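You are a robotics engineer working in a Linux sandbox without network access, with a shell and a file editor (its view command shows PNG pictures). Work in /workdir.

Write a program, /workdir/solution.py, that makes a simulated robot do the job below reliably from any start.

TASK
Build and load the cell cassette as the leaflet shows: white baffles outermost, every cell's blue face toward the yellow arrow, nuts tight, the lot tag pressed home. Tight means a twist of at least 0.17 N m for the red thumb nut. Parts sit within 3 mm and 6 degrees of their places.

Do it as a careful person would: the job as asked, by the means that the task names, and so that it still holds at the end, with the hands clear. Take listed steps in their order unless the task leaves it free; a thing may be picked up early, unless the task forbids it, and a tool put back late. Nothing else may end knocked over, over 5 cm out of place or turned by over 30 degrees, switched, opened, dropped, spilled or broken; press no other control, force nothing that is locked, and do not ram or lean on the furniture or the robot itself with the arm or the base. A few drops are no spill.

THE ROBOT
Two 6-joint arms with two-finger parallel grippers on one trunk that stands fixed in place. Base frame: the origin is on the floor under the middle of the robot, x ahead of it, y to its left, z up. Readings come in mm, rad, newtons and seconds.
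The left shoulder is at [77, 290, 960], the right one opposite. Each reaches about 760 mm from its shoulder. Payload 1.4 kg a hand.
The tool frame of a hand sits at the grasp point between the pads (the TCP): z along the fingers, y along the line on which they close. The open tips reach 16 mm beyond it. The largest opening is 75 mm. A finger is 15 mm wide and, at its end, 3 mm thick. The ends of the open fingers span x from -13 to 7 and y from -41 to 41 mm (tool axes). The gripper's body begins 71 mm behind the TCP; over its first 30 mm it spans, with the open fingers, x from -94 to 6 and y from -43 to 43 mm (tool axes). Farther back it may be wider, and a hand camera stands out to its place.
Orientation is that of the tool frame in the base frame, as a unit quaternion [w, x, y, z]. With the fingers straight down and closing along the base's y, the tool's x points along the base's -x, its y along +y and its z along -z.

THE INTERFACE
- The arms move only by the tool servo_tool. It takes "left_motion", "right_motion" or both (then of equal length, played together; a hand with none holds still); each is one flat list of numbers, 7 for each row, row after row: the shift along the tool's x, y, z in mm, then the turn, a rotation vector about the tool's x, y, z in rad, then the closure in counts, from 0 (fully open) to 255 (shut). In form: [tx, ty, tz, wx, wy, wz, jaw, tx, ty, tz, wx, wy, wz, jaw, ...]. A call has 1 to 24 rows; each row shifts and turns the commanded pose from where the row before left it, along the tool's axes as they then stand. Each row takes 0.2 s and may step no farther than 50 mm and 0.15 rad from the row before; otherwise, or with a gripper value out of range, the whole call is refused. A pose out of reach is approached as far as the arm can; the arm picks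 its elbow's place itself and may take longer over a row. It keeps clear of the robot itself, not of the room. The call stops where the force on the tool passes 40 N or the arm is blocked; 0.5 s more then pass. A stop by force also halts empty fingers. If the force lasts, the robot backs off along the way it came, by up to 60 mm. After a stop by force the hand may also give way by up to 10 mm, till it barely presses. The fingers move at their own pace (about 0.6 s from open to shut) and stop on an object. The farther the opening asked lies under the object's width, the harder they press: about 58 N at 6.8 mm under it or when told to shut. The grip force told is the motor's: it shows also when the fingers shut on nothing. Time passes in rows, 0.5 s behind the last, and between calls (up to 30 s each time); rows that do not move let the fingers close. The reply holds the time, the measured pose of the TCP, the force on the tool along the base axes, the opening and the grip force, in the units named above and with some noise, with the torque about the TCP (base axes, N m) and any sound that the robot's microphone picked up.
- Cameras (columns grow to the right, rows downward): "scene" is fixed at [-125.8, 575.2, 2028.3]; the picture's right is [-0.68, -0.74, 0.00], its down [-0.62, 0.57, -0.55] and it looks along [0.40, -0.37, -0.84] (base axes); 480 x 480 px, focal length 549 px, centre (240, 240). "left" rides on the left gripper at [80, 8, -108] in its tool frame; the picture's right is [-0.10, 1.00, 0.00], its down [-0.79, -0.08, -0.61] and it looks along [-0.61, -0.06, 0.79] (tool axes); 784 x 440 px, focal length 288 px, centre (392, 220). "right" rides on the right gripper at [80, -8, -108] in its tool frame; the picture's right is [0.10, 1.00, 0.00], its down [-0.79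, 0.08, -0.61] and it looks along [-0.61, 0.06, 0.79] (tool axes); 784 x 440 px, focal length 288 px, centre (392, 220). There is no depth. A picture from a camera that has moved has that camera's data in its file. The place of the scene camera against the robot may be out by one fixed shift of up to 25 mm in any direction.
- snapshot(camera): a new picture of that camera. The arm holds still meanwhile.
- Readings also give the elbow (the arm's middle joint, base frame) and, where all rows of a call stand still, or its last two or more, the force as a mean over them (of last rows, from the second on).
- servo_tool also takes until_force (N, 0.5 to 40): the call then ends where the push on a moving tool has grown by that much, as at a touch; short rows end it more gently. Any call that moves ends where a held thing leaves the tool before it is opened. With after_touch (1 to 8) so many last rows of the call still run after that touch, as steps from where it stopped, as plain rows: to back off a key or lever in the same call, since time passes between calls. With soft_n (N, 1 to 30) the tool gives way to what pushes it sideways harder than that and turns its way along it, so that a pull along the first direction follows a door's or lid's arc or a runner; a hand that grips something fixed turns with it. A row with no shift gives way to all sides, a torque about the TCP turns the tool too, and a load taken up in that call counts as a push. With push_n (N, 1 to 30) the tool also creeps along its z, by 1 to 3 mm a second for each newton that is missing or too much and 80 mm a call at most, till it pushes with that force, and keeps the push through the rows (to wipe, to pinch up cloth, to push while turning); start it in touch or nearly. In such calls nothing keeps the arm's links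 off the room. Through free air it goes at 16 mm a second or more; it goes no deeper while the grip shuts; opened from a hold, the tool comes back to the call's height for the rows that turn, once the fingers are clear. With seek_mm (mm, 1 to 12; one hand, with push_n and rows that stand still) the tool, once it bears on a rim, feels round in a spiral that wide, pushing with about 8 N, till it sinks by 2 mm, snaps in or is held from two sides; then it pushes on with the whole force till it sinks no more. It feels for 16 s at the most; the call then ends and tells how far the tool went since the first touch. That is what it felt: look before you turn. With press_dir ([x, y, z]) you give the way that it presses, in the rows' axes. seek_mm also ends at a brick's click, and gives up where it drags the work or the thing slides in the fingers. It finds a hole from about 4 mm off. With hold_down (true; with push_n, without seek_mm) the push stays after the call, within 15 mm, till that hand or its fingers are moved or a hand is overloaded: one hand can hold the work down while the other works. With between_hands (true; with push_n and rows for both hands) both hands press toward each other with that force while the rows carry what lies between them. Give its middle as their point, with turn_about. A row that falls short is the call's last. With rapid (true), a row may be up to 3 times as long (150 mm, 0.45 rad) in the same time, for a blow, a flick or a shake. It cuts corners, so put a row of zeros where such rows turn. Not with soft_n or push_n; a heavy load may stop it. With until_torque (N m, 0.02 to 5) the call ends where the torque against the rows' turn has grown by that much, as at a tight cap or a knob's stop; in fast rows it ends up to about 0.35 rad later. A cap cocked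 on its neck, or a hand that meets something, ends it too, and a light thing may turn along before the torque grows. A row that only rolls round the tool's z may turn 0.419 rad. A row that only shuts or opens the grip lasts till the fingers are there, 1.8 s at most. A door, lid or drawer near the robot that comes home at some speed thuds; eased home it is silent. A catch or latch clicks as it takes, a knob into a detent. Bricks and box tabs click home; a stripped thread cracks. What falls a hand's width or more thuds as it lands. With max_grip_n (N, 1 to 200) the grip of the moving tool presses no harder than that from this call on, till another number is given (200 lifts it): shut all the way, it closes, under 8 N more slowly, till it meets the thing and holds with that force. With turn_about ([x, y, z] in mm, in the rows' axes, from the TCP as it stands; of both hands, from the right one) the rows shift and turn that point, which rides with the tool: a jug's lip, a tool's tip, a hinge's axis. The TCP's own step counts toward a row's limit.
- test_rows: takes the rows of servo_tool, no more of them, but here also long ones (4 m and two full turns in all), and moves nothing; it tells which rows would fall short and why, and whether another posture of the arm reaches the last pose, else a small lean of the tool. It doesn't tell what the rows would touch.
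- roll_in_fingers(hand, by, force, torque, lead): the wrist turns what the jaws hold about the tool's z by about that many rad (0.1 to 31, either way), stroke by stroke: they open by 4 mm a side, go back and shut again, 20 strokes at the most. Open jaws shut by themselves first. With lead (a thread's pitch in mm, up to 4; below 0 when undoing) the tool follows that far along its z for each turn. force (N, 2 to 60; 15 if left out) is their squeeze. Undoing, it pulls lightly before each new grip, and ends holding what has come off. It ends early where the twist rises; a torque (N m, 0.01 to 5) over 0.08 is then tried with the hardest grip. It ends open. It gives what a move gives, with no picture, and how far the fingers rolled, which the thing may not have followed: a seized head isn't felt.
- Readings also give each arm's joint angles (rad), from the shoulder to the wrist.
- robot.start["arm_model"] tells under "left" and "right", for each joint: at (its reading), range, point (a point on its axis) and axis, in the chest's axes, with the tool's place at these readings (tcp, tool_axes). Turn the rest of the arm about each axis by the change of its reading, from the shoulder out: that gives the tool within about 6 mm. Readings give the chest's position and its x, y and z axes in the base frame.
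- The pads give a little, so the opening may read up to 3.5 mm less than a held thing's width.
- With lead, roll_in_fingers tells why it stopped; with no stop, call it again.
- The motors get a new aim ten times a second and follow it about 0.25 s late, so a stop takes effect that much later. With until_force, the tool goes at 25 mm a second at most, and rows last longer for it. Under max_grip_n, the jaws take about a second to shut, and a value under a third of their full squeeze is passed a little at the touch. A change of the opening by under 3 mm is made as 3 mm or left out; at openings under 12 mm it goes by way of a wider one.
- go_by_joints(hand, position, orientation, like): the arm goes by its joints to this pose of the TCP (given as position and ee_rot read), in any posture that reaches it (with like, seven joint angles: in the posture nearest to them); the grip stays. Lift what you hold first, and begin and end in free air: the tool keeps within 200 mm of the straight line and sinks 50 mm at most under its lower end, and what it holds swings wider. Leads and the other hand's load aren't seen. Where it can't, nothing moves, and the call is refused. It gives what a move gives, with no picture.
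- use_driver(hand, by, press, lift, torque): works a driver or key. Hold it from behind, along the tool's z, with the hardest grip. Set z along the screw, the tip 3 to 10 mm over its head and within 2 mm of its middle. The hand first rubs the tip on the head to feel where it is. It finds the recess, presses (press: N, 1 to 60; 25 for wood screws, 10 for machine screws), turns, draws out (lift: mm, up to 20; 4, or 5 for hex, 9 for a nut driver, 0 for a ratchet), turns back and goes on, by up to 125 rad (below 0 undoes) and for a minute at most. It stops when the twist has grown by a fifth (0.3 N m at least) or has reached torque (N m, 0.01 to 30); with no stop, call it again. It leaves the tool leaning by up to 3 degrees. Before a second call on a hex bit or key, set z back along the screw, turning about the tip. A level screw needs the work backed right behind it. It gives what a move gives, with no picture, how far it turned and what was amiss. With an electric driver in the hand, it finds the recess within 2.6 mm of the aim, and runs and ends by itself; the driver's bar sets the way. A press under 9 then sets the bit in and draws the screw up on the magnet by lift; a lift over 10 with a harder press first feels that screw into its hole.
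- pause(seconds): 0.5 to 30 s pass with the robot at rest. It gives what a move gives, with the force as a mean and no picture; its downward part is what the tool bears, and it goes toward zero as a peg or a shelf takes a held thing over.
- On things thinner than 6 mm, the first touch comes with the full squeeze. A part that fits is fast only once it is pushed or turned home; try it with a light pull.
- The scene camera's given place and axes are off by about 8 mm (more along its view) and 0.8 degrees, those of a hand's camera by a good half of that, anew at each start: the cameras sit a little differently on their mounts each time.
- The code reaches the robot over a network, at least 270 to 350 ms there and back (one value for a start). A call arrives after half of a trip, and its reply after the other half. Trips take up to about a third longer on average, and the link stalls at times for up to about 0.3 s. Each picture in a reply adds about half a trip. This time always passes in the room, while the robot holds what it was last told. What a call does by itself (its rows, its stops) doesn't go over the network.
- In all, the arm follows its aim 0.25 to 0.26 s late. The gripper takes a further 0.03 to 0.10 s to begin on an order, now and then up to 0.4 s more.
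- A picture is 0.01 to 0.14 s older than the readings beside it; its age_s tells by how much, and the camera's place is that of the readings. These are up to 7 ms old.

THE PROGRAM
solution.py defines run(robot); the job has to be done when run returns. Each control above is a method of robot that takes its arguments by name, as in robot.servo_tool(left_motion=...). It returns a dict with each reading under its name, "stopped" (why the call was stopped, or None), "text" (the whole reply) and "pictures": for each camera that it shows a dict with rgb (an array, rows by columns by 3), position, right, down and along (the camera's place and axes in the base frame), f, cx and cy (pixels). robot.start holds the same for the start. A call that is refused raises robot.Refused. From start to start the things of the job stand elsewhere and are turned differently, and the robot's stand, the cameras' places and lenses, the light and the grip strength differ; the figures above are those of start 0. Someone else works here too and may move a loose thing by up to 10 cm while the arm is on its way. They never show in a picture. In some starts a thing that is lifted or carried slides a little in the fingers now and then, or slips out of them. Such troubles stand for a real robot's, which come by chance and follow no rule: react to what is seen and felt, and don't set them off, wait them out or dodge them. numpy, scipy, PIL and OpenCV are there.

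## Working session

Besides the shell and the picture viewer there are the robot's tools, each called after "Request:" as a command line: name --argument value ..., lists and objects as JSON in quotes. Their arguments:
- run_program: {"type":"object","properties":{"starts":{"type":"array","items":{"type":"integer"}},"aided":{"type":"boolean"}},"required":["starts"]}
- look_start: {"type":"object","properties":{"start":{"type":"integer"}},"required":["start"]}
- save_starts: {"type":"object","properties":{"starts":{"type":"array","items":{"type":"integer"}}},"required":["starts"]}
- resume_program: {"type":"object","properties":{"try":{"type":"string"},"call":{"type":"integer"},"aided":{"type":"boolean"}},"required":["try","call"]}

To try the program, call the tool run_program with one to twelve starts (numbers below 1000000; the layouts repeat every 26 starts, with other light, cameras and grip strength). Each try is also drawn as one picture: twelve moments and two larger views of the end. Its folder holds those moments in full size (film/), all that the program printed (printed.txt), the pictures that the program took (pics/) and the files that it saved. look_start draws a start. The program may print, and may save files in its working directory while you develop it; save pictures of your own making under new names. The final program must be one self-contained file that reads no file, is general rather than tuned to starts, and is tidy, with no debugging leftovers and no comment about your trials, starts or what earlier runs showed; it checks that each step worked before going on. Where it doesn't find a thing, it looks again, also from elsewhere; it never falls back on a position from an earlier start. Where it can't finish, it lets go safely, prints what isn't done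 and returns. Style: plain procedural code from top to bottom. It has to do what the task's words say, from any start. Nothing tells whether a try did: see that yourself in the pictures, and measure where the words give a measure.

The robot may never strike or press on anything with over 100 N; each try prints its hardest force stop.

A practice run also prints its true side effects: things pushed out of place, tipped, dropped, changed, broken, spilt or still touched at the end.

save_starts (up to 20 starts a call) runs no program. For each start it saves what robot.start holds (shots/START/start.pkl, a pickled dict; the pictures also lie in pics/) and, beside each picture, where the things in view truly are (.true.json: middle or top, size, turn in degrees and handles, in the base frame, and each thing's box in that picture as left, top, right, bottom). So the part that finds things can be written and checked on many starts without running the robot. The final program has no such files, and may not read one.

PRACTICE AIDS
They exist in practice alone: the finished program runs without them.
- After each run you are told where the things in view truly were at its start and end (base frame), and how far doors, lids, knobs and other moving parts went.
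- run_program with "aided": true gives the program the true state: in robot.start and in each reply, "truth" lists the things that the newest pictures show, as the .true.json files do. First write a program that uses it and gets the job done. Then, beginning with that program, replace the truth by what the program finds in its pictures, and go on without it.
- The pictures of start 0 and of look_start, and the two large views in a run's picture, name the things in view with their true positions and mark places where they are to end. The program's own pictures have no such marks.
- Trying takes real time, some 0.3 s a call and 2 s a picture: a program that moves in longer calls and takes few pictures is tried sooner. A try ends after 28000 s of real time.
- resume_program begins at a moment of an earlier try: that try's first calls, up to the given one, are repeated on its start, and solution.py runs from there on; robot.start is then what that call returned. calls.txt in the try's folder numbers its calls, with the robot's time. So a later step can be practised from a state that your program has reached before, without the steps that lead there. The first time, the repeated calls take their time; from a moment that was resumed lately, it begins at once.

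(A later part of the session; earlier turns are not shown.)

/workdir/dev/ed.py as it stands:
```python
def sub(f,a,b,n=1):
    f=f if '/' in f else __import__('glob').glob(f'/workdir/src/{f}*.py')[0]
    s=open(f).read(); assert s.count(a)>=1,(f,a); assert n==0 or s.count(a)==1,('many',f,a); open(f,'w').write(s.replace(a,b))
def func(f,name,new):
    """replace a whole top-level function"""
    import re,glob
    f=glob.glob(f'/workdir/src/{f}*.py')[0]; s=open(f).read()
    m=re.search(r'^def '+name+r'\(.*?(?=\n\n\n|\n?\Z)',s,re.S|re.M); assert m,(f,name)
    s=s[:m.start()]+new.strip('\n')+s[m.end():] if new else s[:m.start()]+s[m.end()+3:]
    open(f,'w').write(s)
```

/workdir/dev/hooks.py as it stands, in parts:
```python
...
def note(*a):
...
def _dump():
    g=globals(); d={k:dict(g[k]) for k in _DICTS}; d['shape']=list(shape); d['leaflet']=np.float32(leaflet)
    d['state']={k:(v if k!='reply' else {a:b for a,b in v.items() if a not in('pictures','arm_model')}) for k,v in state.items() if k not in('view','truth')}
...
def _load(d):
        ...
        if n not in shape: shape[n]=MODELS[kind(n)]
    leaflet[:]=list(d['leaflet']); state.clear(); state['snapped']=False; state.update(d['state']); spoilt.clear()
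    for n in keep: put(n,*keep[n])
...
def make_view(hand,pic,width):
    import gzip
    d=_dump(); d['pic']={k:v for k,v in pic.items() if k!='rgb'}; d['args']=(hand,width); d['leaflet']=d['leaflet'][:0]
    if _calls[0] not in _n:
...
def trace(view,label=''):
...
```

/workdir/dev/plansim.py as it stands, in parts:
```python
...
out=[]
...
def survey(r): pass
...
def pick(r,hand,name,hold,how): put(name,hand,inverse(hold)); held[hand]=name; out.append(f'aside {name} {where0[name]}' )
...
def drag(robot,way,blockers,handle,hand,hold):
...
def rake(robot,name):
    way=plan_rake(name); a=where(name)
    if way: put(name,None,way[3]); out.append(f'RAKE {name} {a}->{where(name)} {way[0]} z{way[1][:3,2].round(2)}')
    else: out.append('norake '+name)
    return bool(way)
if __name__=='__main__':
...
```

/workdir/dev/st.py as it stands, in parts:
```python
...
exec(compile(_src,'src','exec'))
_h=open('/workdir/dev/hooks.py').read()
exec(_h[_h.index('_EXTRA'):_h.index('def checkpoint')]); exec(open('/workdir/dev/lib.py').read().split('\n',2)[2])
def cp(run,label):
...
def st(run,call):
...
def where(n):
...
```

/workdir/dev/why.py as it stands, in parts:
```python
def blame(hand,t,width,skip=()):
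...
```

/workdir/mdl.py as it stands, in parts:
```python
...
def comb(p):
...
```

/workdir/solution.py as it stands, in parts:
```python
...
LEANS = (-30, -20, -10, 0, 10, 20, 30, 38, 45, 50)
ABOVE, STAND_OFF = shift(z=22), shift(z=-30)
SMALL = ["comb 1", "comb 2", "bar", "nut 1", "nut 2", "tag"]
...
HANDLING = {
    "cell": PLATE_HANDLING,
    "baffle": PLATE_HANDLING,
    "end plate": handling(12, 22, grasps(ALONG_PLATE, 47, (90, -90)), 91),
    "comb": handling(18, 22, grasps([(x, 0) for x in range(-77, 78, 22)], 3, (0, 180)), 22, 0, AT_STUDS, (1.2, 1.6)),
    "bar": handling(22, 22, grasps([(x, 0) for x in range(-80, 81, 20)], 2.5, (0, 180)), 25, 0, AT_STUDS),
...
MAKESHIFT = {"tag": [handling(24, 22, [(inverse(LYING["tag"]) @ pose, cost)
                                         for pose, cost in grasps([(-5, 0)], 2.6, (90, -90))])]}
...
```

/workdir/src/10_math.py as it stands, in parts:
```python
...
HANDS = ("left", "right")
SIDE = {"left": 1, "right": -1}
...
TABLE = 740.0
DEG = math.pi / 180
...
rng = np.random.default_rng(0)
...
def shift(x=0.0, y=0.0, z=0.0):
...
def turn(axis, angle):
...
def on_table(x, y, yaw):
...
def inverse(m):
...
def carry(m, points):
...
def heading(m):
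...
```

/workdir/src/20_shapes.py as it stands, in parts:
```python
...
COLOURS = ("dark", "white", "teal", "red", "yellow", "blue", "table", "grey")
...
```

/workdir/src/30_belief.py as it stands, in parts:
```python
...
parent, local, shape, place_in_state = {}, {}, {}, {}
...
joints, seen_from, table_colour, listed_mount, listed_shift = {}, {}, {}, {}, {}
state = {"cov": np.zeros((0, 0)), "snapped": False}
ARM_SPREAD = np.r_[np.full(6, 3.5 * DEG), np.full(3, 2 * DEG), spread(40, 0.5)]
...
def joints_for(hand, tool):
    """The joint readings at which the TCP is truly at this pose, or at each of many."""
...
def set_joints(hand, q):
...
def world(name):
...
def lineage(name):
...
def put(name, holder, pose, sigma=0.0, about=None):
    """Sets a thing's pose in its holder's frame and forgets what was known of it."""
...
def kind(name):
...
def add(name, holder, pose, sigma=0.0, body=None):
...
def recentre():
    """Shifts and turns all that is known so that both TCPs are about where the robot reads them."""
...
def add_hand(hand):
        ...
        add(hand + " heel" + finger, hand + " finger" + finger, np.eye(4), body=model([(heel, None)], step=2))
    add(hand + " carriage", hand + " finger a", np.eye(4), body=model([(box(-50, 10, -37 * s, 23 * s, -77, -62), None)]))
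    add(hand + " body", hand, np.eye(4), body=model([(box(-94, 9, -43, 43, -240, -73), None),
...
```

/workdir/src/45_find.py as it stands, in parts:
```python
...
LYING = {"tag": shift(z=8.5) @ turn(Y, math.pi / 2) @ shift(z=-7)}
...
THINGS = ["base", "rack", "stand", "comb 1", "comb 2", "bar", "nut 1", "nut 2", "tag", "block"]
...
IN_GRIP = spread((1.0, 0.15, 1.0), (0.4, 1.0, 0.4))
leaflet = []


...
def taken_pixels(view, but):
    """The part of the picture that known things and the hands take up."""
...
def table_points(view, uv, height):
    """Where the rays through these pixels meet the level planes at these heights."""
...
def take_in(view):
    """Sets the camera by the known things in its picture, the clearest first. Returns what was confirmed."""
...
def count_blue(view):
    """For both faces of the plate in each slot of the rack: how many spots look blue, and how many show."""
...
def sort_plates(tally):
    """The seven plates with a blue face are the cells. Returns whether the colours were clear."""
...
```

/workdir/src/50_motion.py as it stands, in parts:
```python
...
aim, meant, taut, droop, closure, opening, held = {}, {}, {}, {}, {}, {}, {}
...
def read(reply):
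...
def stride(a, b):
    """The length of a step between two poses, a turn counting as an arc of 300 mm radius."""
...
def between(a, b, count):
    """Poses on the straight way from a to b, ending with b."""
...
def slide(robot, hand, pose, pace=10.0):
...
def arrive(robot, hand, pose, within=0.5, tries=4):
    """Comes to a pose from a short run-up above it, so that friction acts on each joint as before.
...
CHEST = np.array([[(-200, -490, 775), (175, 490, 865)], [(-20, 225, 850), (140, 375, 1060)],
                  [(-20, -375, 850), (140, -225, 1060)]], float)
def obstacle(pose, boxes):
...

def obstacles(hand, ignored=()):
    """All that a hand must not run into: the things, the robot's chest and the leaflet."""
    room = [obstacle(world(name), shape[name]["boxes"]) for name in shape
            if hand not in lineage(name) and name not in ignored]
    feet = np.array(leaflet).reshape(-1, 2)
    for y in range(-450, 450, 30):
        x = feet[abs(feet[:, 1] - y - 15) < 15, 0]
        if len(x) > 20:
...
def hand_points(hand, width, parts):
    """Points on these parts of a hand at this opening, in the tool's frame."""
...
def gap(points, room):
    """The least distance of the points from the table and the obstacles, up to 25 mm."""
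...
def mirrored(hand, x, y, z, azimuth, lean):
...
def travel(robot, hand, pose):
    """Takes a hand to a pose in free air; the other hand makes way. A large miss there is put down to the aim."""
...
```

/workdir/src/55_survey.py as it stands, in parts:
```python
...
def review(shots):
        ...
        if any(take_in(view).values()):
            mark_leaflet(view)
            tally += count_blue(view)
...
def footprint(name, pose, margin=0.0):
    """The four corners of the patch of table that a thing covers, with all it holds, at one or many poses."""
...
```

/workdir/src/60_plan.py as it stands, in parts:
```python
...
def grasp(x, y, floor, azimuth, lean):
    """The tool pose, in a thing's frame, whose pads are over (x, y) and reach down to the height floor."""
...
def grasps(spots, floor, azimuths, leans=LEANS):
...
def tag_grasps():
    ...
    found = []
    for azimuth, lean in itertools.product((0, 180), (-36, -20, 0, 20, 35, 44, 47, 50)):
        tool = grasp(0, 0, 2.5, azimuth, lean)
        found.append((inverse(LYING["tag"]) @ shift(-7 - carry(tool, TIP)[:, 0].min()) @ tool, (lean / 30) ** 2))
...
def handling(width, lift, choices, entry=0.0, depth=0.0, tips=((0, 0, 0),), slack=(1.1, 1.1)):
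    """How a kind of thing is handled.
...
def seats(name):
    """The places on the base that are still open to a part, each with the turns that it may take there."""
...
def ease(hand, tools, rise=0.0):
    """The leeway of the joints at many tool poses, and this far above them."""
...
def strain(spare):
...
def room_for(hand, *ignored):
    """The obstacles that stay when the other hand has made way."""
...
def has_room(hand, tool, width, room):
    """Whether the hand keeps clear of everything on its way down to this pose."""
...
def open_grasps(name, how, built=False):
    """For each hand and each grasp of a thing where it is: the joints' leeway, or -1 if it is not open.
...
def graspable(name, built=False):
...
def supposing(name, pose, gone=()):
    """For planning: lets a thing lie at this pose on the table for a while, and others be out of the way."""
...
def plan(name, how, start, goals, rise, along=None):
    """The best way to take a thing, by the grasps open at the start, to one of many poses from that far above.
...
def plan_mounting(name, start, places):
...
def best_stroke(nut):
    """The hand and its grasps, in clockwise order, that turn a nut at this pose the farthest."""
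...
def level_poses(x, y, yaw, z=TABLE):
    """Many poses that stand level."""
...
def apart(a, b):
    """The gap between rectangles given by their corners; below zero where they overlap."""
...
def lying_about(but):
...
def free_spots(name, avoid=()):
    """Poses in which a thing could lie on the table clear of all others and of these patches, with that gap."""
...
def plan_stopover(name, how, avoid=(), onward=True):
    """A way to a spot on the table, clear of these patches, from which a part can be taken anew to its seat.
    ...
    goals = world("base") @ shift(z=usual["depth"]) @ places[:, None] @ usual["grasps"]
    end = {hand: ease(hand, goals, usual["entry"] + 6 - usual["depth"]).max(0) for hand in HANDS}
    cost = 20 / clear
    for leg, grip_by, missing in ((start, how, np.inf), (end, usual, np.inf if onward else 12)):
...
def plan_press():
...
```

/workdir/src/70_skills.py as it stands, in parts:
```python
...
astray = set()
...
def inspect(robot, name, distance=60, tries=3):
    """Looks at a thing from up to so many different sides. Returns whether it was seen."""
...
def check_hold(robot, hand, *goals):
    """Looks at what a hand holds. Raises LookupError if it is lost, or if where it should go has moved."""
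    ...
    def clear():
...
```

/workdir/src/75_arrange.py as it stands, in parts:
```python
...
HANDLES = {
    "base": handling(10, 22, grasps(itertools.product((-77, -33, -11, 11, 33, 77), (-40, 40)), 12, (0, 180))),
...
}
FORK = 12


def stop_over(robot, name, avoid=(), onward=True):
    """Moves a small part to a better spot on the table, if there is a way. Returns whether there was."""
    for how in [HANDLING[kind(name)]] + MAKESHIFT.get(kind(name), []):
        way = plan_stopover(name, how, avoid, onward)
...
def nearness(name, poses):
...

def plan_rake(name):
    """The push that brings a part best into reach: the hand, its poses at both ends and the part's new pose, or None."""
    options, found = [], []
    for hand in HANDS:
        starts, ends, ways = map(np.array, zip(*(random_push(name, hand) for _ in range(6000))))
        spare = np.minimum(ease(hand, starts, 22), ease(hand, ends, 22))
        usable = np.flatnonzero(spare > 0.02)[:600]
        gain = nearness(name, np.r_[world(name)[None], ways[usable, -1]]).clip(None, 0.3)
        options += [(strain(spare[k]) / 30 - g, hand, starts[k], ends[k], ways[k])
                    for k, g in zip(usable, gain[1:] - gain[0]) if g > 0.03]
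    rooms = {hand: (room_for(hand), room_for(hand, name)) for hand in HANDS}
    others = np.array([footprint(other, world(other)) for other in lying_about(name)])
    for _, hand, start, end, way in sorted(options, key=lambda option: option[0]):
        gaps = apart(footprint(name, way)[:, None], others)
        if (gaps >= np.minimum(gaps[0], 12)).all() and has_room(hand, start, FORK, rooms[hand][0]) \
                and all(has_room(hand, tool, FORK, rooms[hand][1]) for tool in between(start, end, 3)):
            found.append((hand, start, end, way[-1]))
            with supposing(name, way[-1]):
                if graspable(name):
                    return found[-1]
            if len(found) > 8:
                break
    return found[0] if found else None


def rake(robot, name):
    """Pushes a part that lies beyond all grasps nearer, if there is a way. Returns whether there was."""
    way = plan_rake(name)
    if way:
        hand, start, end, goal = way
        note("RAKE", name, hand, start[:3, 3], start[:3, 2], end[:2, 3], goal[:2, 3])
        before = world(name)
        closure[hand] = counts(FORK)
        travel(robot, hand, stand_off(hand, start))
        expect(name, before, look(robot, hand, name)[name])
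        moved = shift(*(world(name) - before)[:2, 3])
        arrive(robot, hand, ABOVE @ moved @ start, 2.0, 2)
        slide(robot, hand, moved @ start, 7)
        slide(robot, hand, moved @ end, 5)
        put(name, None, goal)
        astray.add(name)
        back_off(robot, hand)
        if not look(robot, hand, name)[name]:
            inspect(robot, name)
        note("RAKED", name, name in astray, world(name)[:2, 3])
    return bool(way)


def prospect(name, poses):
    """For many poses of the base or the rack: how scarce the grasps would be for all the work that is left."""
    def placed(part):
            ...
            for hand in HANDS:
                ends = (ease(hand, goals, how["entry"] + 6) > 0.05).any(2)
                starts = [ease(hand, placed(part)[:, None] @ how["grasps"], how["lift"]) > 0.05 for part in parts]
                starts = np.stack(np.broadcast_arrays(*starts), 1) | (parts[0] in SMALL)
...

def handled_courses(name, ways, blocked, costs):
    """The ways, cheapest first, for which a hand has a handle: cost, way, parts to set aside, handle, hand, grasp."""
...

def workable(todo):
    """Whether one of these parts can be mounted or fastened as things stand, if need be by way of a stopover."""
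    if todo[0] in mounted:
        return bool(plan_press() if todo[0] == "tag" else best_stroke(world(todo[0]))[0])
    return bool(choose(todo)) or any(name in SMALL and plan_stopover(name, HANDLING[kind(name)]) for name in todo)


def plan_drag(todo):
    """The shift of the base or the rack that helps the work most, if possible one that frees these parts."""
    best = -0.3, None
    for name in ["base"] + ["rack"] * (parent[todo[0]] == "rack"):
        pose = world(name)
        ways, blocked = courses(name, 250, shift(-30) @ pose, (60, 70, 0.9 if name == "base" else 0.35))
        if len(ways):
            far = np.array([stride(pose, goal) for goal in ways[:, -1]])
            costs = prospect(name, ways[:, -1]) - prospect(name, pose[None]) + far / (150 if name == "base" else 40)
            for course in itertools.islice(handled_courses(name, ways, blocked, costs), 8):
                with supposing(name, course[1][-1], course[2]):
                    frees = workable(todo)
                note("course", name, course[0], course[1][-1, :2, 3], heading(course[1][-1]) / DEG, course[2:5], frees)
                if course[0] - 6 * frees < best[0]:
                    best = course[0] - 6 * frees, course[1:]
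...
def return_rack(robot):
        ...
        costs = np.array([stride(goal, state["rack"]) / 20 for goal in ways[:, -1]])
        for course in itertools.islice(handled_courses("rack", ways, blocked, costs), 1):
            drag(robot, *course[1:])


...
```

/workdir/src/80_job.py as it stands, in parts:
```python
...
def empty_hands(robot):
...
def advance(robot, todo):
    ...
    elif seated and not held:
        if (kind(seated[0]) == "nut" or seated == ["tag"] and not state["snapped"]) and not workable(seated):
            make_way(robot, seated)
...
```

```bash
cd /workdir && export OMP_NUM_THREADS=1 OPENBLAS_NUM_THREADS=1 && cat > /tmp/a.py <<'E'
exec(open('/workdir/dev/st.py').read()); exec(open('/workdir/dev/why.py').read())
import collections
for r,name in (('015_start13','comb 2'),('015_start11','nut 1'),('015_start14','tag')):
    cp(r,'survey'); print(r,{n:where(n) for n in THINGS}, 'leaflet',[(int(inverse(o[0])[0,3]),int(inverse(o[0])[1,3])) for o in obstacles('left',list(shape))[:-1]][::3])
    for hand in HANDS:
        t=time.time(); starts, ends, ways = map(np.array, zip(*(random_push(name, hand) for _ in range(6000))))
        spare = np.minimum(ease(hand, starts, 22), ease(hand, ends, 22)); s0=ease(hand,starts)
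        usable = np.flatnonzero(spare > 0.02)[:600]
        gain = nearness(name, np.r_[world(name)[None], ways[usable, -1]]).clip(None, 0.3)
        print(hand,len(usable),'at floor',(s0>0).sum(),'now',gain[0].round(2),'gains',(gain[1:]-gain[0]>0.03).sum(), round(time.time()-t,1))
        others = np.array([footprint(other, world(other)) for other in lying_about(name)]); C=collections.Counter()
        for k in usable[gain[1:]-gain[0]>0.03][:70]:
            gaps = apart(footprint(name, ways[k])[:, None], others); bad=(gaps < np.minimum(gaps[0], 12)).any(0)
            if bad.any(): C['path '+lying_about(name)[bad.argmax()]]+=1; continue
            b=min(blame(hand,starts[k],FORK),blame(hand,ends[k],FORK,[name])); C['OK' if b[0]>0 else b[1:]]+=1
        print('  ',C.most_common(7))
E
python /tmp/a.py
```

```text
015_start13 {'base': (451, 109, -89), 'rack': (517, -204, 0), 'stand': (495, 454, 102), 'comb 1': (392, 349, -8), 'comb 2': (631, 162, -93), 'bar': (574, 134, -92), 'nut 1': (294, 102, 157), 'nut 2': (475, -56, -63), 'tag': (489, 598, 13), 'block': (343, 420, -1)} leaflet [(817, -360), (757, -270), (700, -180), (698, -90), (695, 0), (692, 90), (691, 180), (757, 270), (806, 360)]
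left 600 at floor 4030 now -2.54 gains 598 0.9
   [('path bar', 50), ('path base', 19), (('camera', 'table'), 1)]
right 373 at floor 423 now -2.54 gains 373 0.8
   [('path bar', 43), ('path base', 26), (('camera', 'table'), 1)]
015_start11 {'base': (534, -78, -76), 'rack': (509, -363, -11), 'stand': (587, 289, 104), 'comb 1': (493, 125, -2), 'comb 2': (467, 197, 3), 'bar': (342, -45, -97), 'nut 1': (750, -269, 59), 'nut 2': (374, -244, -119), 'tag': (621, 402, -81), 'block': (394, 269, 0)} leaflet [(844, -330), (749, -240), (725, -150), (732, -60), (738, 30), (744, 120), (773, 210), (832, 300)]
left 0 at floor 0 now -0.83 gains 0 0.7
   []
right 600 at floor 907 now -0.83 gains 596 0.9
   [(('camera', 'table'), 37), (('body', 'baffle 1'), 15), (('body', 'baffle 2'), 6), (('body', 'base'), 5), (('body', 'table'), 4), (('body', 'cell 3'), 1), (('camera', 'baffle 2'), 1)]
015_start14 {'base': (609, -40, 2), 'rack': (545, -366, 18), 'stand': (562, 237, -90), 'comb 1': (566, 384, 9), 'comb 2': (487, 129, 15), 'bar': (408, -70, -92), 'nut 1': (466, -181, -121), 'nut 2': (495, -229, 123), 'tag': (748, 141, -21), 'block': (437, 222, -89)} leaflet [(854, -390), (840, -300), (822, -210), (805, -120), (787, -30), (820, 60)]
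left 459 at floor 477 now -1.17 gains 455 0.7
   [(('camera', 'table'), 40), (('body', 'end plate 1'), 16), (('body', 'end plate 2'), 8), (('body', 'comb 2'), 3), (('body', 'table'), 2), (('body', 'base'), 1)]
right 0 at floor 0 now -1.17 gains 0 0.7
   []
```

```bash
cd /workdir && cat > /tmp/e2.py <<'E'
exec(open('/workdir/dev/ed.py').read())
sub('75','''FORK = 12
''','''STICKS = {name: handling(HANDLING[name]["width"], 22, grasps([(-96, 0)], 3, (0,), LEANS[4:]) + grasps([(96, 0)], 3, (180,), LEANS[4:]))
          for name in ("bar", "comb")}
UNDERSIDE = np.array([(95, 0, -110, 1), (-94, 0, -49, 1), (-94, 0, -240, 1)]).T
''')
func('75','random_push','''
def random_pull(name, hand):
    """A pull at a part, roughly toward the shoulder: the poses of a slanted stick's tip at both ends, and the part's way."""
    lying = world(name) @ inverse(LYING.get(kind(name), np.eye(4)))
    half = max(0, shape[name]["high"][0] - 24)
    lever = lying[:2, 0] * rng.uniform(-half, half)
    course = math.atan2(*((60, 300 * SIDE[hand]) - lying[:2, 3] - lever)[::-1]) + rng.normal(0, 0.5)
    if half:
        course = heading(lying) + math.copysign(rng.uniform(1.1, 2.0), math.sin(course - heading(lying)))
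    along, slant = np.array([math.cos(course), math.sin(course)]), rng.uniform(0.3, 0.65)
    run_up, length = 20 + 15 / math.tan(slant), rng.uniform(30, 110)
    start = shift(*lying[:2, 3] + lever - run_up * along, TABLE + 2.5) @ turn(Z, course + math.pi) @ turn(Y, slant)
    square = np.array([-lever[1], lever[0]])
    spin = square @ along / (lever @ lever + half ** 2 / 3 + 20)
    moves = np.outer(np.linspace(0, length, 6), np.r_[along - spin * square, spin]) + (*lying[:2, 3], heading(lying))
    return start, shift(*along * (length + 12)) @ start, level_poses(*moves.T) @ inverse(lying) @ world(name)
''')
func('75','plan_rake','''
def plan_rake(name):
    """The pull with the bar or a comb that brings a part best into reach, or None.

    Returns the stick, the hand, the grasp, the stick's poses at both ends of the pull and the part's new pose.
    """
    options, found = [], []
    sticks = list(held.values()) or [other for other in lying_about(name) if kind(other) in STICKS and other not in astray]
    for hand in HANDS:
        starts, ends, ways = map(np.array, zip(*(random_pull(name, hand) for _ in range(500))))
        gain = nearness(name, np.r_[world(name)[None], ways[:, -1]]).clip(None, 0.4)
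        for stick in sticks:
            how = STICKS[kind(stick)]
            for hold in how["grasps"][open_grasps(stick, how)[hand] > 0]:
                body = shift(-shape[stick]["high"][0]) @ turn(Z, math.pi * (hold[0, 3] > 0))
                spare = np.minimum(ease(hand, starts @ body @ hold, 25), ease(hand, ends @ body @ hold, 25))
                options += [(strain(spare[k]) / 12 + gain[0] - gain[k + 1], stick, hand, hold, starts[k] @ body, ends[k] @ body, ways[k])
                            for k in np.flatnonzero((spare > 0.03) & (gain[1:] > min(gain[0] + 0.03, 0.39)))]
    for _, stick, hand, hold, start, end, way in sorted(options, key=lambda option: option[0])[:1500]:
        gaps = apart(footprint(name, way)[:, None],
                     np.array([footprint(other, world(other)) for other in lying_about(name) if other != stick]))
        room = room_for(hand, name, stick)
        if (gaps >= np.minimum(gaps[0], 14)).all() and all(
                gap(carry(shift(z=4) @ pose, shape[stick]["skin"]), room) > 6 and has_room(hand, pose @ hold, 25, room)
                for pose in [start] + between(start, end, 4)):
            found.append((stick, hand, hold, start, end, way[-1]))
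            with supposing(name, way[-1], [stick]):
                if graspable(name):
                    return found[-1]
            if len(found) > 20:
                break
    return found[0] if found else None
''')
func('75','rake','''
def rake(robot, name):
    """Pulls a part that lies beyond all grasps nearer with the bar or a comb. Returns whether there was a way."""
    if plan_rake(name):
        inspect(robot, name)
    for pulls in range(5):
        way = None if name in astray or graspable(name) else plan_rake(name)
        if way is None:
            break
        stick, hand, hold, start, end, goal = way
        note("RAKE", name, stick, hand, start[:3, 3], start[:3, 0], end[:2, 3], goal[:2, 3])
        if hand not in held:
            pick(robot, hand, stick, hold, STICKS[kind(stick)])
        travel(robot, hand, ABOVE @ start @ inverse(local[stick]))
        check_hold(robot, hand)
        arrive(robot, hand, shift(z=14) @ start @ inverse(local[stick]), 1.5, 2)
        put(name, None, goal)
        astray.add(name)
        for pose in (start, end, ABOVE @ end):
            slide(robot, hand, pose @ inverse(local[stick]), 6)
        inspect(robot, name, 110)
        note("RAKED", name, name in astray, world(name)[:2, 3])
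    empty_hands(robot)
    return pulls > 0
''')
sub('75','''                ends = (ease(hand, goals, how["entry"] + 6) > 0.05).any(2)
''','''                ends = ((ease(hand, goals, how["entry"] + 6) > 0.05) & ((goals[..., 2, :] @ UNDERSIDE).min(-1) > TABLE + 4)).any(2)
''')
func('75','handled_courses','''
def best_handle(name, way, starts):
    """By what, with which hand and with which grasp the base or the rack can be slid along a way, or None."""
    options = [(*found[:3], part) for part in starts for found in [plan(
        part, HANDLES[kind(part)], starts[part], way[-1:] @ inverse(world(name)) @ world(part), 22, name)] if found]
    if options:
        _, hand, hold, part = min(options, key=lambda option: option[0])
        return part, hand, hold
    return None


def best_course(name, ways, blocked, costs, limit, todo=()):
    """The cheapest way under a limit for which a hand has a handle; one that frees the parts todo is much cheaper.

    Returns the cost and, if there is one, the way with the parts to set aside, the handle, the hand and the grasp.
    """
    handles = [name] + [part for part in mounted if kind(part) == "end plate" and name == "base"]
    starts = {part: open_grasps(part, HANDLES[kind(part)]) for part in handles}
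    movable = {other: hit.any() and graspable(other) for other, hit in blocked.items()}
    costs, best = costs + sum(blocked.values()), (limit, None)
    for k in np.argsort(costs)[:120]:
        blockers = [other for other in blocked if blocked[other][k]]
        if costs[k] - 6 * bool(todo) < best[0] and all(movable[other] for other in blockers):
            with supposing(name, ways[k, -1], blockers):
                cost = costs[k] - 6 * (bool(todo) and workable(todo))
            handle = cost < best[0] and best_handle(name, ways[k], starts)
            if handle:
                note("course", name, costs[k], cost, ways[k, -1, :2, 3], heading(ways[k, -1]) / DEG, blockers, handle[:2])
                best = cost, (ways[k], blockers, *handle)
    return best
''')
func('75','workable','''
def workable(todo):
    """Whether one of these parts can be mounted or fastened as things stand, if need be by way of a stopover."""
    if todo[0] in mounted:
        return bool(plan_press() if todo[0] == "tag" else best_stroke(world(todo[0]))[0])
    how, places = HANDLING[kind(todo[0])], seats(todo[0]).reshape(-1, 4, 4)
    for name in todo:
        start = {hand: np.maximum(ease(hand, world(name) @ how["grasps"], how["lift"]), name in SMALL) for hand in HANDS}
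        if plan_mounting(name, start, places) and (
                plan_mounting(name, open_grasps(name, how), places) or name in SMALL and graspable(name)):
            return True
    return False
''')
func('75','plan_drag','''
def plan_drag(todo):
    """The shift of the base or the rack that helps the work most, if possible one that frees these parts."""
    best = -0.3, None
    for name in ["base"] + ["rack"] * (parent[todo[0]] == "rack"):
        pose = world(name)
        ways, blocked = courses(name, 300, shift(-30) @ pose, (60, 70, 0.9 if name == "base" else 0.35))
        if len(ways):
            far = np.array([stride(pose, goal) for goal in ways[:, -1]])
            costs = prospect(name, ways[:, -1]) - prospect(name, pose[None]) + far / (150 if name == "base" else 40)
            found = best_course(name, ways, blocked, costs, best[0], todo)
            best = found if found[1] else best
    return best[1]
''')
sub('75','''        for course in itertools.islice(handled_courses("rack", ways, blocked, costs), 1):
            drag(robot, *course[1:])
''','''        course = best_course("rack", ways, blocked, costs, np.inf)[1]
        if course:
            drag(robot, *course)
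''')
sub('/workdir/dev/plansim.py','''    way=plan_rake(name); a=where(name)
    if way: put(name,None,way[3]); out.append(f'RAKE {name} {a}->{where(name)} {way[0]} z{way[1][:3,2].round(2)}')
    else: out.append('norake '+name)
    return bool(way)''','''    for pulls in range(5):
        way=None if graspable(name) else plan_rake(name); a=where(name)
        if not way: break
        put(way[0],way[1],inverse(way[2])); held[way[1]]=way[0]; set_joints(way[1],joints_for(way[1],ABOVE@way[4]@way[2]))
        put(name,None,way[5]); out.append(f'RAKE {name} {a}->{where(name)} {way[:2]}')
    for h in list(held):
        out.append('stick'); put_away(robot,h); set_joints(h,joints_for(h,mirrored(h,330,460,970,0,5)))
    if not pulls: out.append('norake '+name)
    return pulls>0''')
E
python /tmp/e2.py && export OMP_NUM_THREADS=1 OPENBLAS_NUM_THREADS=1 && (timeout 560 python dev/plansim.py 015_start8 015_start11 > /tmp/p1.txt 2>&1 & timeout 560 python dev/plansim.py 015_start13 015_start14 > /tmp/p2.txt 2>&1; wait; cat /tmp/p1.txt /tmp/p2.txt | cut -c1-1000)
```

```text
015_start8 FAIL too many attempts 159 s: aside bar (336, 75, 84)->(451, 511, -164) | aside nut 1 (337, -115, 130)->(326, 290, 85) | DRAG base (488, 30, 89)->(421, 33, 77) by base left [0] | DRAG base (421, 33, 77)->(422, 29, 77) by base left [0] | DRAG base (422, 29, 77)->(419, 22, 78) by base left [0] | DRAG base (419, 22, 78)->(420, 20, 77) by base left [0] | DRAG base (420, 20, 77)->(428, 14, 73) by base left [0] | DRAG base (428, 14, 73)->(422, 17, 77) by base left [0] | DRAG base (422, 17, 77)->(424, 31, 78) by base left [0] | DRAG base (424, 31, 78)->(422, 29, 76) by base left [0] | DRAG base (422, 29, 76)->(421, 38, 79) by base left [0] | DRAG base (421, 38, 79)->(429, 9, 75) by base left [0]
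015_start11 FAIL no way to mount nut 1 64 s: aside tag (621, 402, -81)->(462, 412, -81) | norake nut 1 | aside comb 1 (493, 125, -2)->(499, 457, 9) | aside bar (342, -45, -97)->(472, 384, 10) | DRAG base (534, -78, -76)->(417, -43, -95) by end plate 1 left [2] | aside nut 2 (374, -244, -119)->(345, -510, -144) | DRAG rack (509, -363, -11)->(452, -350, -18) by rack right [5] | DRAG rack (452, -350, -18)->(508, -362, -10) by rack right [14] | norake nut 1
015_start13 OK 55 s: aside tag (489, 598, 13)->(312, -118, 128) | RAKE comb 2 (631, 162, -93)->(617, 160, -72) ('bar', 'left') | stick->(445, 632, -9) | DRAG rack (517, -204, 0)->(482, -194, -7) by rack left [5] | aside nut 1 (294, 102, 157)->(297, 577, -84) | aside nut 2 (475, -56, -63)->(378, 556, -109) | DRAG base (451, 109, -89)->(385, 50, -101) by end plate 1 left [6] | DRAG rack (482, -194, -7)->(517, -202, 1) by rack right [14]
015_start14 OK 54 s: RAKE tag (748, 141, -21)->(650, 154, -21) ('comb 1', 'left') | stick->(395, -344, -80) | RAKE tag (650, 154, -21)->(560, 155, -21) ('comb 2', 'left') | stick->(504, 106, 11) | aside tag (748, 141, -21)->(376, 461, 127) | aside comb 2 (487, 129, 15)->(555, -530, 1) | aside nut 1 (466, -181, -121)->(440, -266, -89) | aside bar (408, -70, -92)->(383, 280, 88) | DRAG base (609, -40, 2)->(488, -21, 104) by base right [2] | aside comb 2 (487, 129, 15)->(387, -204, 94)
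```

```bash
cd /workdir && cat > /tmp/e3.py <<'E'
exec(open('/workdir/dev/ed.py').read())
sub('60','''    end = {hand: ease(hand, goals, usual["entry"] + 6 - usual["depth"]).max(0) for hand in HANDS}
''','''    end = {hand: ease(hand, goals, usual["entry"] + 6 - usual["depth"]) for hand in HANDS}
    for hand in HANDS:
        room = room_for(hand, name)
        end[hand] = np.array([next((spare[i] for i in np.argsort(-spare) if spare[i] > 0.02
                                    and has_room(hand, tools[i], usual["jaws"], room)), -1)
                              for spare, tools in zip(end[hand].T, goals.swapaxes(0, 1))])
''')
E
python /tmp/e3.py; export OMP_NUM_THREADS=1 OPENBLAS_NUM_THREADS=1; (timeout 300 python dev/plansim.py 015_start8 > /tmp/p1.txt 2>&1 &) ; cat > /tmp/a.py <<'E'
exec(open('/workdir/dev/st.py').read()); exec(open('/workdir/dev/why.py').read())
import collections
cp('015_start11','survey'); name='nut 1'; hand='right'
starts, ends, ways = map(np.array, zip(*(random_pull(name, hand) for _ in range(500))))
for stick in ('bar','comb 1','comb 2'):
    how=STICKS[kind(stick)]; op=open_grasps(stick,how); print(stick,{h:s.round(2) for h,s in op.items()})
how=STICKS['bar']
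for hold in how['grasps'][:6]:
    body = shift(-128) @ turn(Z, math.pi * (hold[0, 3] > 0))
    spare = np.minimum(ease(hand, starts @ body @ hold, 25), ease(hand, ends @ body @ hold, 25)); ok=np.flatnonzero(spare>.03)
    C=collections.Counter()
    for k in ok[:25]:
        g=gap(carry(shift(z=4) @ starts[k]@body, shape['bar']["skin"]), room_for(hand,name,'bar'))
        b=min(blame(hand,starts[k]@body@hold,25),blame(hand,ends[k]@body@hold,25)); C['stick' if g<6 else 'OK' if b[0]>0 else b[1:]]+=1
    print(len(ok),spare.max().round(2),C.most_common(4))
E
python /tmp/a.py; sleep 45; cat /tmp/p1.txt
```

```text
bar {'left': array([ 0.84,  0.84,  0.74,  0.67,  0.62, -1.  , -1.  , -1.  , -1.  , -1.  , -1.  , -1.  ]), 'right': array([-1.  , -1.  , -1.  , -1.  , -1.  , -1.  ,  0.68,  0.57,  0.47,  0.4 ,  0.36,  0.33])}
comb 1 {'left': array([ 0.91,  0.73,  0.56,  0.43,  0.33,  0.26, -1.  , -1.  , -1.  , -1.  , -1.  , -1.  ]), 'right': array([-1.  ,  0.18,  0.54,  0.73,  0.75,  0.67, -1.  , -1.  , -1.  , -1.  , -1.  , -1.  ])}
comb 2 {'left': array([ 0.68,  0.49,  0.32,  0.2 ,  0.1 ,  0.04, -1.  , -1.  , -1.  , -1.  , -1.  , -1.  ]), 'right': array([-1.  , -1.  , -1.  ,  0.26,  0.47,  0.58, -1.  , -1.  , -1.  , -1.  , -1.  , -1.  ])}
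0 -6.33 []
0 -4.17 []
0 -2.04 []
4 0.06 [('stick', 4)]
87 0.56 [('stick', 25)]
157 0.76 [('stick', 25)]
```

```bash
cd /workdir && cat /tmp/p1.txt; cat > /tmp/e4.py <<'E'
exec(open('/workdir/dev/ed.py').read())
func('50','obstacles','''
def obstacles(hand, ignored=()):
    """All that a hand must not run into: the things, the robot's chest and the leaflet."""
    room = [obstacle(world(name), shape[name]["boxes"]) for name in shape
            if hand not in lineage(name) and name not in ignored]
    return room + state["leaflet"] + [obstacle(np.eye(4), CHEST)]
''')
sub('30','"snapped": False}','"leaflet": [], "snapped": False}')
sub('45','leaflet = []\n','')
func('45','mark_leaflet','''
def white_feet(view):
    """Where something white that is no part seems to stand on the table, as the leaflet does."""
    white = (view["maps"][8 + COLOURS.index("white")] == 0) & ~taken_pixels(view, ())
    white = cv2.morphologyEx(white.astype(np.uint8), cv2.MORPH_OPEN, np.ones((5, 5))) > 0
    feet = table_points(view, np.argwhere(white & (view["maps"][8 + COLOURS.index("table")] < 4))[:, ::-1], TABLE)
    return feet[(feet[:, 0] > 560) & (feet[:, 0] < 900) & (abs(feet[:, 1]) < 450), :2]
''')
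func('55','review','''
def place_leaflet(feet):
    """The leaflet as obstacles: it leans back from the longest straight row of its feet."""
    strips = [feet[abs(feet[:, 1] - y) < 10] for y in range(-440, 441, 20)]
    row = np.array([np.median(strip, 0) @ (1, 1j) for strip in strips if len(strip) > 12])
    rows = [row[abs(((row - a) * abs(b - a) / (b - a)).imag) < 5] for a, b in itertools.combinations(row, 2)]
    if not rows:
        return []
    a, *_, b = max(rows, key=len)
    return [obstacle(on_table(a.real, a.imag, np.angle(b - a) - math.pi / 2) @ turn(Y, 0.2),
                     np.array([[(-3, -20, 0), (120, abs(b - a) + 20, 400)]]))]


def review(shots):
    """Fits the pictures once more, now that the errors of the arms are roughly known."""
    recentre()
    feet, tally = [np.zeros((0, 2))], np.zeros((9, 2, 2))
    for shot in shots:
        view = make_view(*shot)
        if any(take_in(view).values()):
            feet.append(white_feet(view))
            tally += count_blue(view)
        trace(view, "review")
    read(state["reply"])
    state["leaflet"] = place_leaflet(np.concatenate(feet))
    return sort_plates(tally)
''')
h='/workdir/dev/hooks.py'
sub(h,"; d['leaflet']=np.float32(leaflet)","")
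sub(h,"leaflet[:]=list(d['leaflet']); state.clear(); state['snapped']=False;","state.clear(); state['snapped']=False; state['leaflet']=place_leaflet(np.float64(d.get('leaflet',[])).reshape(-1,2));")
sub(h,"; d['leaflet']=d['leaflet'][:0]","")
E
python /tmp/e4.py; grep -n leaflet src/*.py dev/hooks.py | cut -c1-140; export OMP_NUM_THREADS=1 OPENBLAS_NUM_THREADS=1; cat > /tmp/a.py <<'E'
exec(open('/workdir/dev/st.py').read())
for s in range(20):
    cp(f'027_start{s}' if s in (0,1,2,3,4,6,7,15,16,17,18,19) else f'015_start{s}','survey')
    o=state['leaflet'][0]; m=inverse(o[0]); print(s,m[:2,3].round().astype(int),round(heading(m)/DEG),round(o[1][0,1,1]-20),end=' | ')
E
python /tmp/a.py; (timeout 500 python dev/plansim.py 015_start11 015_start10 027_start16 027_start19 027_start18 > /tmp/p1.txt 2>&1 & timeout 500 python dev/plansim.py 027_start{0,1,2,3,4,6,7} > /tmp/p2.txt 2>&1; wait; cat /tmp/p1.txt /tmp/p2.txt | sed -E 's/\([-0-9, ]+\)->\([-0-9, ]+\) \|/|/g' | cut -c1-600)
```

```text
src/30_belief.py:8:state = {"cov": np.zeros((0, 0)), "leaflet": [], "snapped": False}
src/45_find.py:162:    """Where something white that is no part seems to stand on the table, as the leaflet does."""
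src/50_motion.py:164:    """All that a hand must not run into: the things, the robot's chest and the leaflet."""
src/50_motion.py:167:    return room + state["leaflet"] + [obstacle(np.eye(4), CHEST)]
src/55_survey.py:45:def place_leaflet(feet):
src/55_survey.py:46:    """The leaflet as obstacles: it leans back from the longest straight row of its feet."""
src/55_survey.py:68:    state["leaflet"] = place_leaflet(np.concatenate(feet))
src/80_job.py:73:    """Does the next piece of work on the parts that a step of the leaflet still needs."""
dev/hooks.py:28:    state.clear(); state['snapped']=False; state['leaflet']=place_leaflet(np.float64(d.get('leaflet',[])).reshape(-1,2)); st
0 [666 -81] 3 425 | 1 [ 698 -180] 11 387 | 2 [720 -81] -7 427 | 3 [ 703 -138] -6 403 | 4 [739 -39] -2 420 | 5 [ 757 -140] 4 402 | 6 [627 -78] 3 399 | 7 [655 -41] -11 408 | 8 [ 749 -140] 4 401 | 9 [ 745 -280] 2 400 | 10 [ 710 -161] -3 403 | 11 [ 729 -201] -3 404 | 12 [ 707 -180] 6 382 | 13 [ 702 -199] 1 404 | 14 [ 855 -375] 11 402 | 15 [ 745 -100] -4 420 | 16 [ 746 -241] 0 401 | 17 [661 -59] -7 402 | 18 [ 671 -302] -3 382 | 19 [ 737 -240] -2 380 | 015_start8 FAIL too many attempts 217 s: aside bar | aside nut 1 | DRAG base (488, 30, 89)->(421, 33, 77) by base left [0] | DRAG base (421, 33, 77)->(422, 29, 77) by base left [0] | DRAG base (422, 29, 77)->(419, 22, 78) by base left [0] | DRAG base (419, 22, 78)->(420, 20, 77) by base left [0] | DRAG base (420, 20, 77)->(428, 14, 73) by base left [0] | DRAG base (428, 14, 73)->(422, 17, 77) by base left [0] | DRAG base (422, 17, 77)->(424, 31, 78) by base left [0] | DRAG base (424, 31, 78)->(422, 29, 76) by base left [0] | DRAG base (422, 29,015_start10 FAIL too many attempts 123 s: aside co
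027_start16 FAIL too many attempts 120 s: aside nut 1 | aside bar | DRAG base (589, -22, 85)->(479, -36, 81) by base right [0] | DRAG base (479, -36, 81)->(432, -52, 91) by base left [0] | DRAG base (432, -52, 91)->(436, -44, 92) by base right [0] | DRAG base (436, -44, 92)->(431, -22, 90) by base right [0] | DRAG base (431, -22, 90)->(435, -31, 92) by base right [0] | DRAG base (435, -31, 92)->(438, -27, 92) by base right [0] | DRAG base (438, -27, 92)->(433, -21, 90) by base right [0] | DRAG base (433, -21, 90)->(432, -33, 91) by base right [0] | DRAG base (432, -33, 91)->(434, -32, 91) by b
027_start19 OK 47 s: aside comb 1 | aside nut 1 | aside bar | DRAG base (536, -70, -88)->(480, 20, -165) by base right [2] | aside nut 2 | DRAG rack (509, -317, 8)->(456, -310, 14) by rack right [5] | aside nut 2 | DRAG base (480, 20, -165)->(446, -42, 99) by end plate 2 right [6] | DRAG rack (456, -310, 14)->(507, -317, 8) by rack right [14]
027_start18 OK 37 s: aside comb 1 | aside nut 1 | aside bar | DRAG base (509, -66, 81)->(404, -8, 70) by base right [0] | aside tag (373, 349, -75)->(291, 174, -96)
027_start0 OK 44 s: aside tag | DRAG rack (521, -236, 1)->(488, -225, -7) by rack left [6]
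027_start1 OK 30 s: aside tag (563, 408, 99)->(345, 392, 120)
027_start2 OK 69 s: aside bar | aside nut 1 | DRAG base (499, 55, 97)->(417, 48, 89) by base left [0] | DRAG base (417, 48, 89)->(393, 33, 90) by base left [0] | DRAG rack (534, -239, 4)->(490, -276, 14) by rack right [5] | DRAG rack (490, -276, 14)->(537, -243, 3) by rack right [14]
027_start3 OK 25 s: aside tag | aside comb 1 | aside nut 2 | DRAG rack (545, -208, -7)->(514, -190, -16) by rack left [5] | DRAG rack (514, -190, -16)->(542, -207, -8) by rack right [14]
027_start4 OK 35 s: aside tag | RAKE nut 2 (683, 83, 46)->(612, 118, 46) ('comb 1', 'left') | stick->(458, 594, 11) | aside nut 2 | aside comb 2 | aside bar | aside nut 2 | DRAG base (491, 118, -92)->(423, 81, -86) by end plate 1 left [6]
027_start6 OK 19 s: aside tag (258, 390, 108)->(425, 472, 130)
027_start7 OK 17 s: aside tag (286, 370, -33)->(392, 543, 131)
```

```bash
cd /workdir && pkill -f plansim; export OMP_NUM_THREADS=1 OPENBLAS_NUM_THREADS=1 && cat > /tmp/a.py <<'E'
exec(open('/workdir/dev/st.py').read()); exec(open('/workdir/dev/why.py').read())
import collections
cp('015_start8','survey'); c=np.concatenate([footprint(n,world(n)) for n in THINGS]); state['table']=c.min(0)-(0,80),c.max(0)+(0,80)
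put('bar',None,on_table(451,511,-164*DEG)); put('nut 1',None,on_table(326,290,0)); put('base',None,on_table(421,33,77*DEG))
name='tag'; how=usual=HANDLING['tag']; places=seats('tag').reshape(-1,4,4)
goals = world("base") @ shift(z=usual["depth"]) @ places[:, None] @ usual["grasps"]
end={}
for hand in HANDS:
    e=ease(hand,goals,8.5); room=room_for(hand,name)
    end[hand]=np.array([next((spare[i] for i in np.argsort(-spare) if spare[i] > 0.02 and has_room(hand, tools[i], usual["jaws"], room)), -1) for spare, tools in zip(e.T, goals.swapaxes(0, 1))])
    print(hand,end[hand].round(2))
spots,clear=free_spots('tag'); print(len(spots)); start=open_grasps('tag',how); print(start)
for hand in HANDS:
  for j in np.flatnonzero(end[hand]>0):
    ok=np.flatnonzero(ease(hand,spots@usual['grasps'][j],22)>.03); C=collections.Counter()
    for k in ok[:40]:
        b=blame(hand,spots[k]@usual['grasps'][j],how['jaws'],['tag']); C['OK' if b[0]>0 else b[1:]]+=1
    print(hand,j,len(ok),C.most_common(6))
for j in range(16):
    t=on_table(400,300,0)@LYING['tag']@usual['grasps'][j]
    print(j,[ (h,round(carry(t,hand_points(h,30,[h+' camera',h+' body',h+' carriage']))[:,2].min()-TABLE,1)) for h in HANDS],end=' ') if j in (0,6,7) else 0
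E
python /tmp/a.py
```

```text
left [ 0.44 -1.   -1.   -1.   -1.   -1.   -1.   -1.   -1.   -1.   -1.   -1.   -1.   -1.   -1.    0.08]
right [ 0.39 -1.   -1.   -1.   -1.   -1.   -1.   -1.   -1.   -1.   -1.   -1.   -1.   -1.   -1.   -1.  ]
900
{'left': array([-1.  ,  0.59,  0.66,  0.49,  0.42,  0.41,  0.41, -1.  , -1.  ,  0.26,  0.08, -1.  , -1.  , -1.  , -1.  , -1.  ]), 'right': array([-1.  , -1.  , -1.  , -1.  , -1.  , -1.  , -1.  , -1.  , -1.  , -1.  , -1.  ,  0.44,  0.93,  0.93,  0.9 , -1.  ])}
left 0 127 [(('heel a', 'table'), 7), (('body', 'end plate 1'), 4), (('body', 'base'), 4), (('body', 'block'), 3), (('body', 'end plate 2'), 3), (('finger a', 'block'), 3)]
left 15 247 [(('camera', 'table'), 19), (('camera', 'base'), 15), (('camera', 'comb 1'), 2), (('body', 'base'), 2), (('camera', 'bar'), 1), (('body', 'end plate 2'), 1)]
right 0 71 [(('heel a', 'table'), 12), (('body', 'baffle 1'), 7), (('body', 'cell 1'), 7), (('body', 'baffle 2'), 5), (('body', 'cell 3'), 5), (('body', 'base'), 2)]
0 [('left', np.float64(20.1)), ('right', np.float64(20.1))] 6 [('left', np.float64(12.1)), ('right', np.float64(20.3))] 7 [('left', np.float64(4.7)), ('right', np.float64(13.1))] 
```

```bash
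cd /workdir && cat > /tmp/e5.py <<'E'
exec(open('/workdir/dev/ed.py').read())
sub('60','(-36, -20, 0, 20, 35, 44, 47, 50)','(-35, -33, -20, 0, 20, 35, 44, 47, 50)')
sub('60','tool = grasp(0, 0, 2.5, azimuth, lean)','tool = grasp(0, 0, 3, azimuth, lean)')
sub('75','''or name in SMALL and graspable(name)):''','''or name in SMALL and (
                    plan_stopover(name, how) or graspable(name) and max(map(max, open_grasps(name, how).values())) < 0)):''')
sub('75','''        if plan_mounting(name, start, places) and (
                plan_mounting(name, open_grasps(name, how), places) or name in SMALL and (
                    plan_stopover(name, how) or graspable(name) and max(map(max, open_grasps(name, how).values())) < 0)):
            return True
''','''        if plan_mounting(name, start, places):
            if plan_mounting(name, open_grasps(name, how), places):
                return True
            if name in SMALL and any(plan_stopover(name, way) for way in ways_to_take(name)):
                return True
''')
sub('75','''for how in [HANDLING[kind(name)]] + MAKESHIFT.get(kind(name), []):''','for how in ways_to_take(name):')
func('60','graspable','''
def ways_to_take(name):
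    return [HANDLING[kind(name)]] + MAKESHIFT.get(kind(name), [])


def graspable(name, built=False):
    return any((spare > 0).any() for how in ways_to_take(name) for spare in open_grasps(name, how, built).values())
''')
E
python /tmp/e5.py; export OMP_NUM_THREADS=1 OPENBLAS_NUM_THREADS=1; cat > ps.sh <<'E'
#!/bin/bash
# ps.sh layouts... : plansim on two cores
export OMP_NUM_THREADS=1 OPENBLAS_NUM_THREADS=1
for s in "$@"; do ls -d runs/*_start$s | while read d; do ls $d/cp_*survey.pkl >/dev/null 2>&1 && basename $d; done | tail -1; done | xargs -P2 -n1 timeout 400 python dev/plansim.py 2>&1 | sed -E 's/ \([-0-9, ]+\)->\([-0-9, ]+\)( \||$)/,/g; s/ by (base|rack|end plate [12]) (left|right)//g; s/aside //g; s/DRAG //g; s/\([-0-9, ]+\)->/>/g' | cut -c1-${W:-420}
E
chmod +x ps.sh; timeout 570 ./ps.sh 8 10 16 11 2 15 17 5 9 12
```

```text
015_start8 OK 41 s: bar, nut 1, base >(421, 33, 77) [0] | tag, RAKE comb 2 >(600, 98, -114) ('comb 1', 'left') | stick->(549, 258, -170)
016_start10 OK 64 s: bar, base >(454, 56, 75) [0] | nut 1, nut 2, rack >(454, -224, 19) [5] | nut 1, nut 2, base >(411, 39, 90) [6] | rack >(545, -208, 14) [14]
027_start16 OK 28 s: bar, nut 1, base >(498, -25, 89) [0] | tag, comb 1,
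027_start2 OK 45 s: bar, nut 1, base >(428, 25, 79) [0] | rack >(486, -273, 13) [5] | rack >(538, -239, 4) [14]
015_start11 OK 60 s: tag, RAKE nut 1 >(647, -273, 59) ('comb 1', 'right') | stick->(461, -506, -6) | comb 2, bar, base >(474, 30, -129) [2] | nut 2, rack >(451, -371, -21) [5] | nut 2, base >(415, -43, -99) [6] | rack >(509, -362, -11) [14]
027_start17 OK 26 s: tag, rack >(452, -169, 5) [13]
027_start15 OK 39 s: tag, nut 1, bar, rack >(477, -105, 5) [6] | bar, base >(514, 125, -10) [13] | rack >(556, -152, -3) [14]
015_start5 OK 32 s: tag, nut 1, comb 1, bar, base >(422, 24, -107) [2]
015_start9 OK 34 s: tag, nut 1, comb 1, nut 2, rack >(466, -209, -22) [5] | rack >(522, -261, 16) [14]
015_start12 OK 41 s: tag, comb 1, nut 2, rack >(471, -166, 21) [6] | rack >(509, -153, 3) [14]
```

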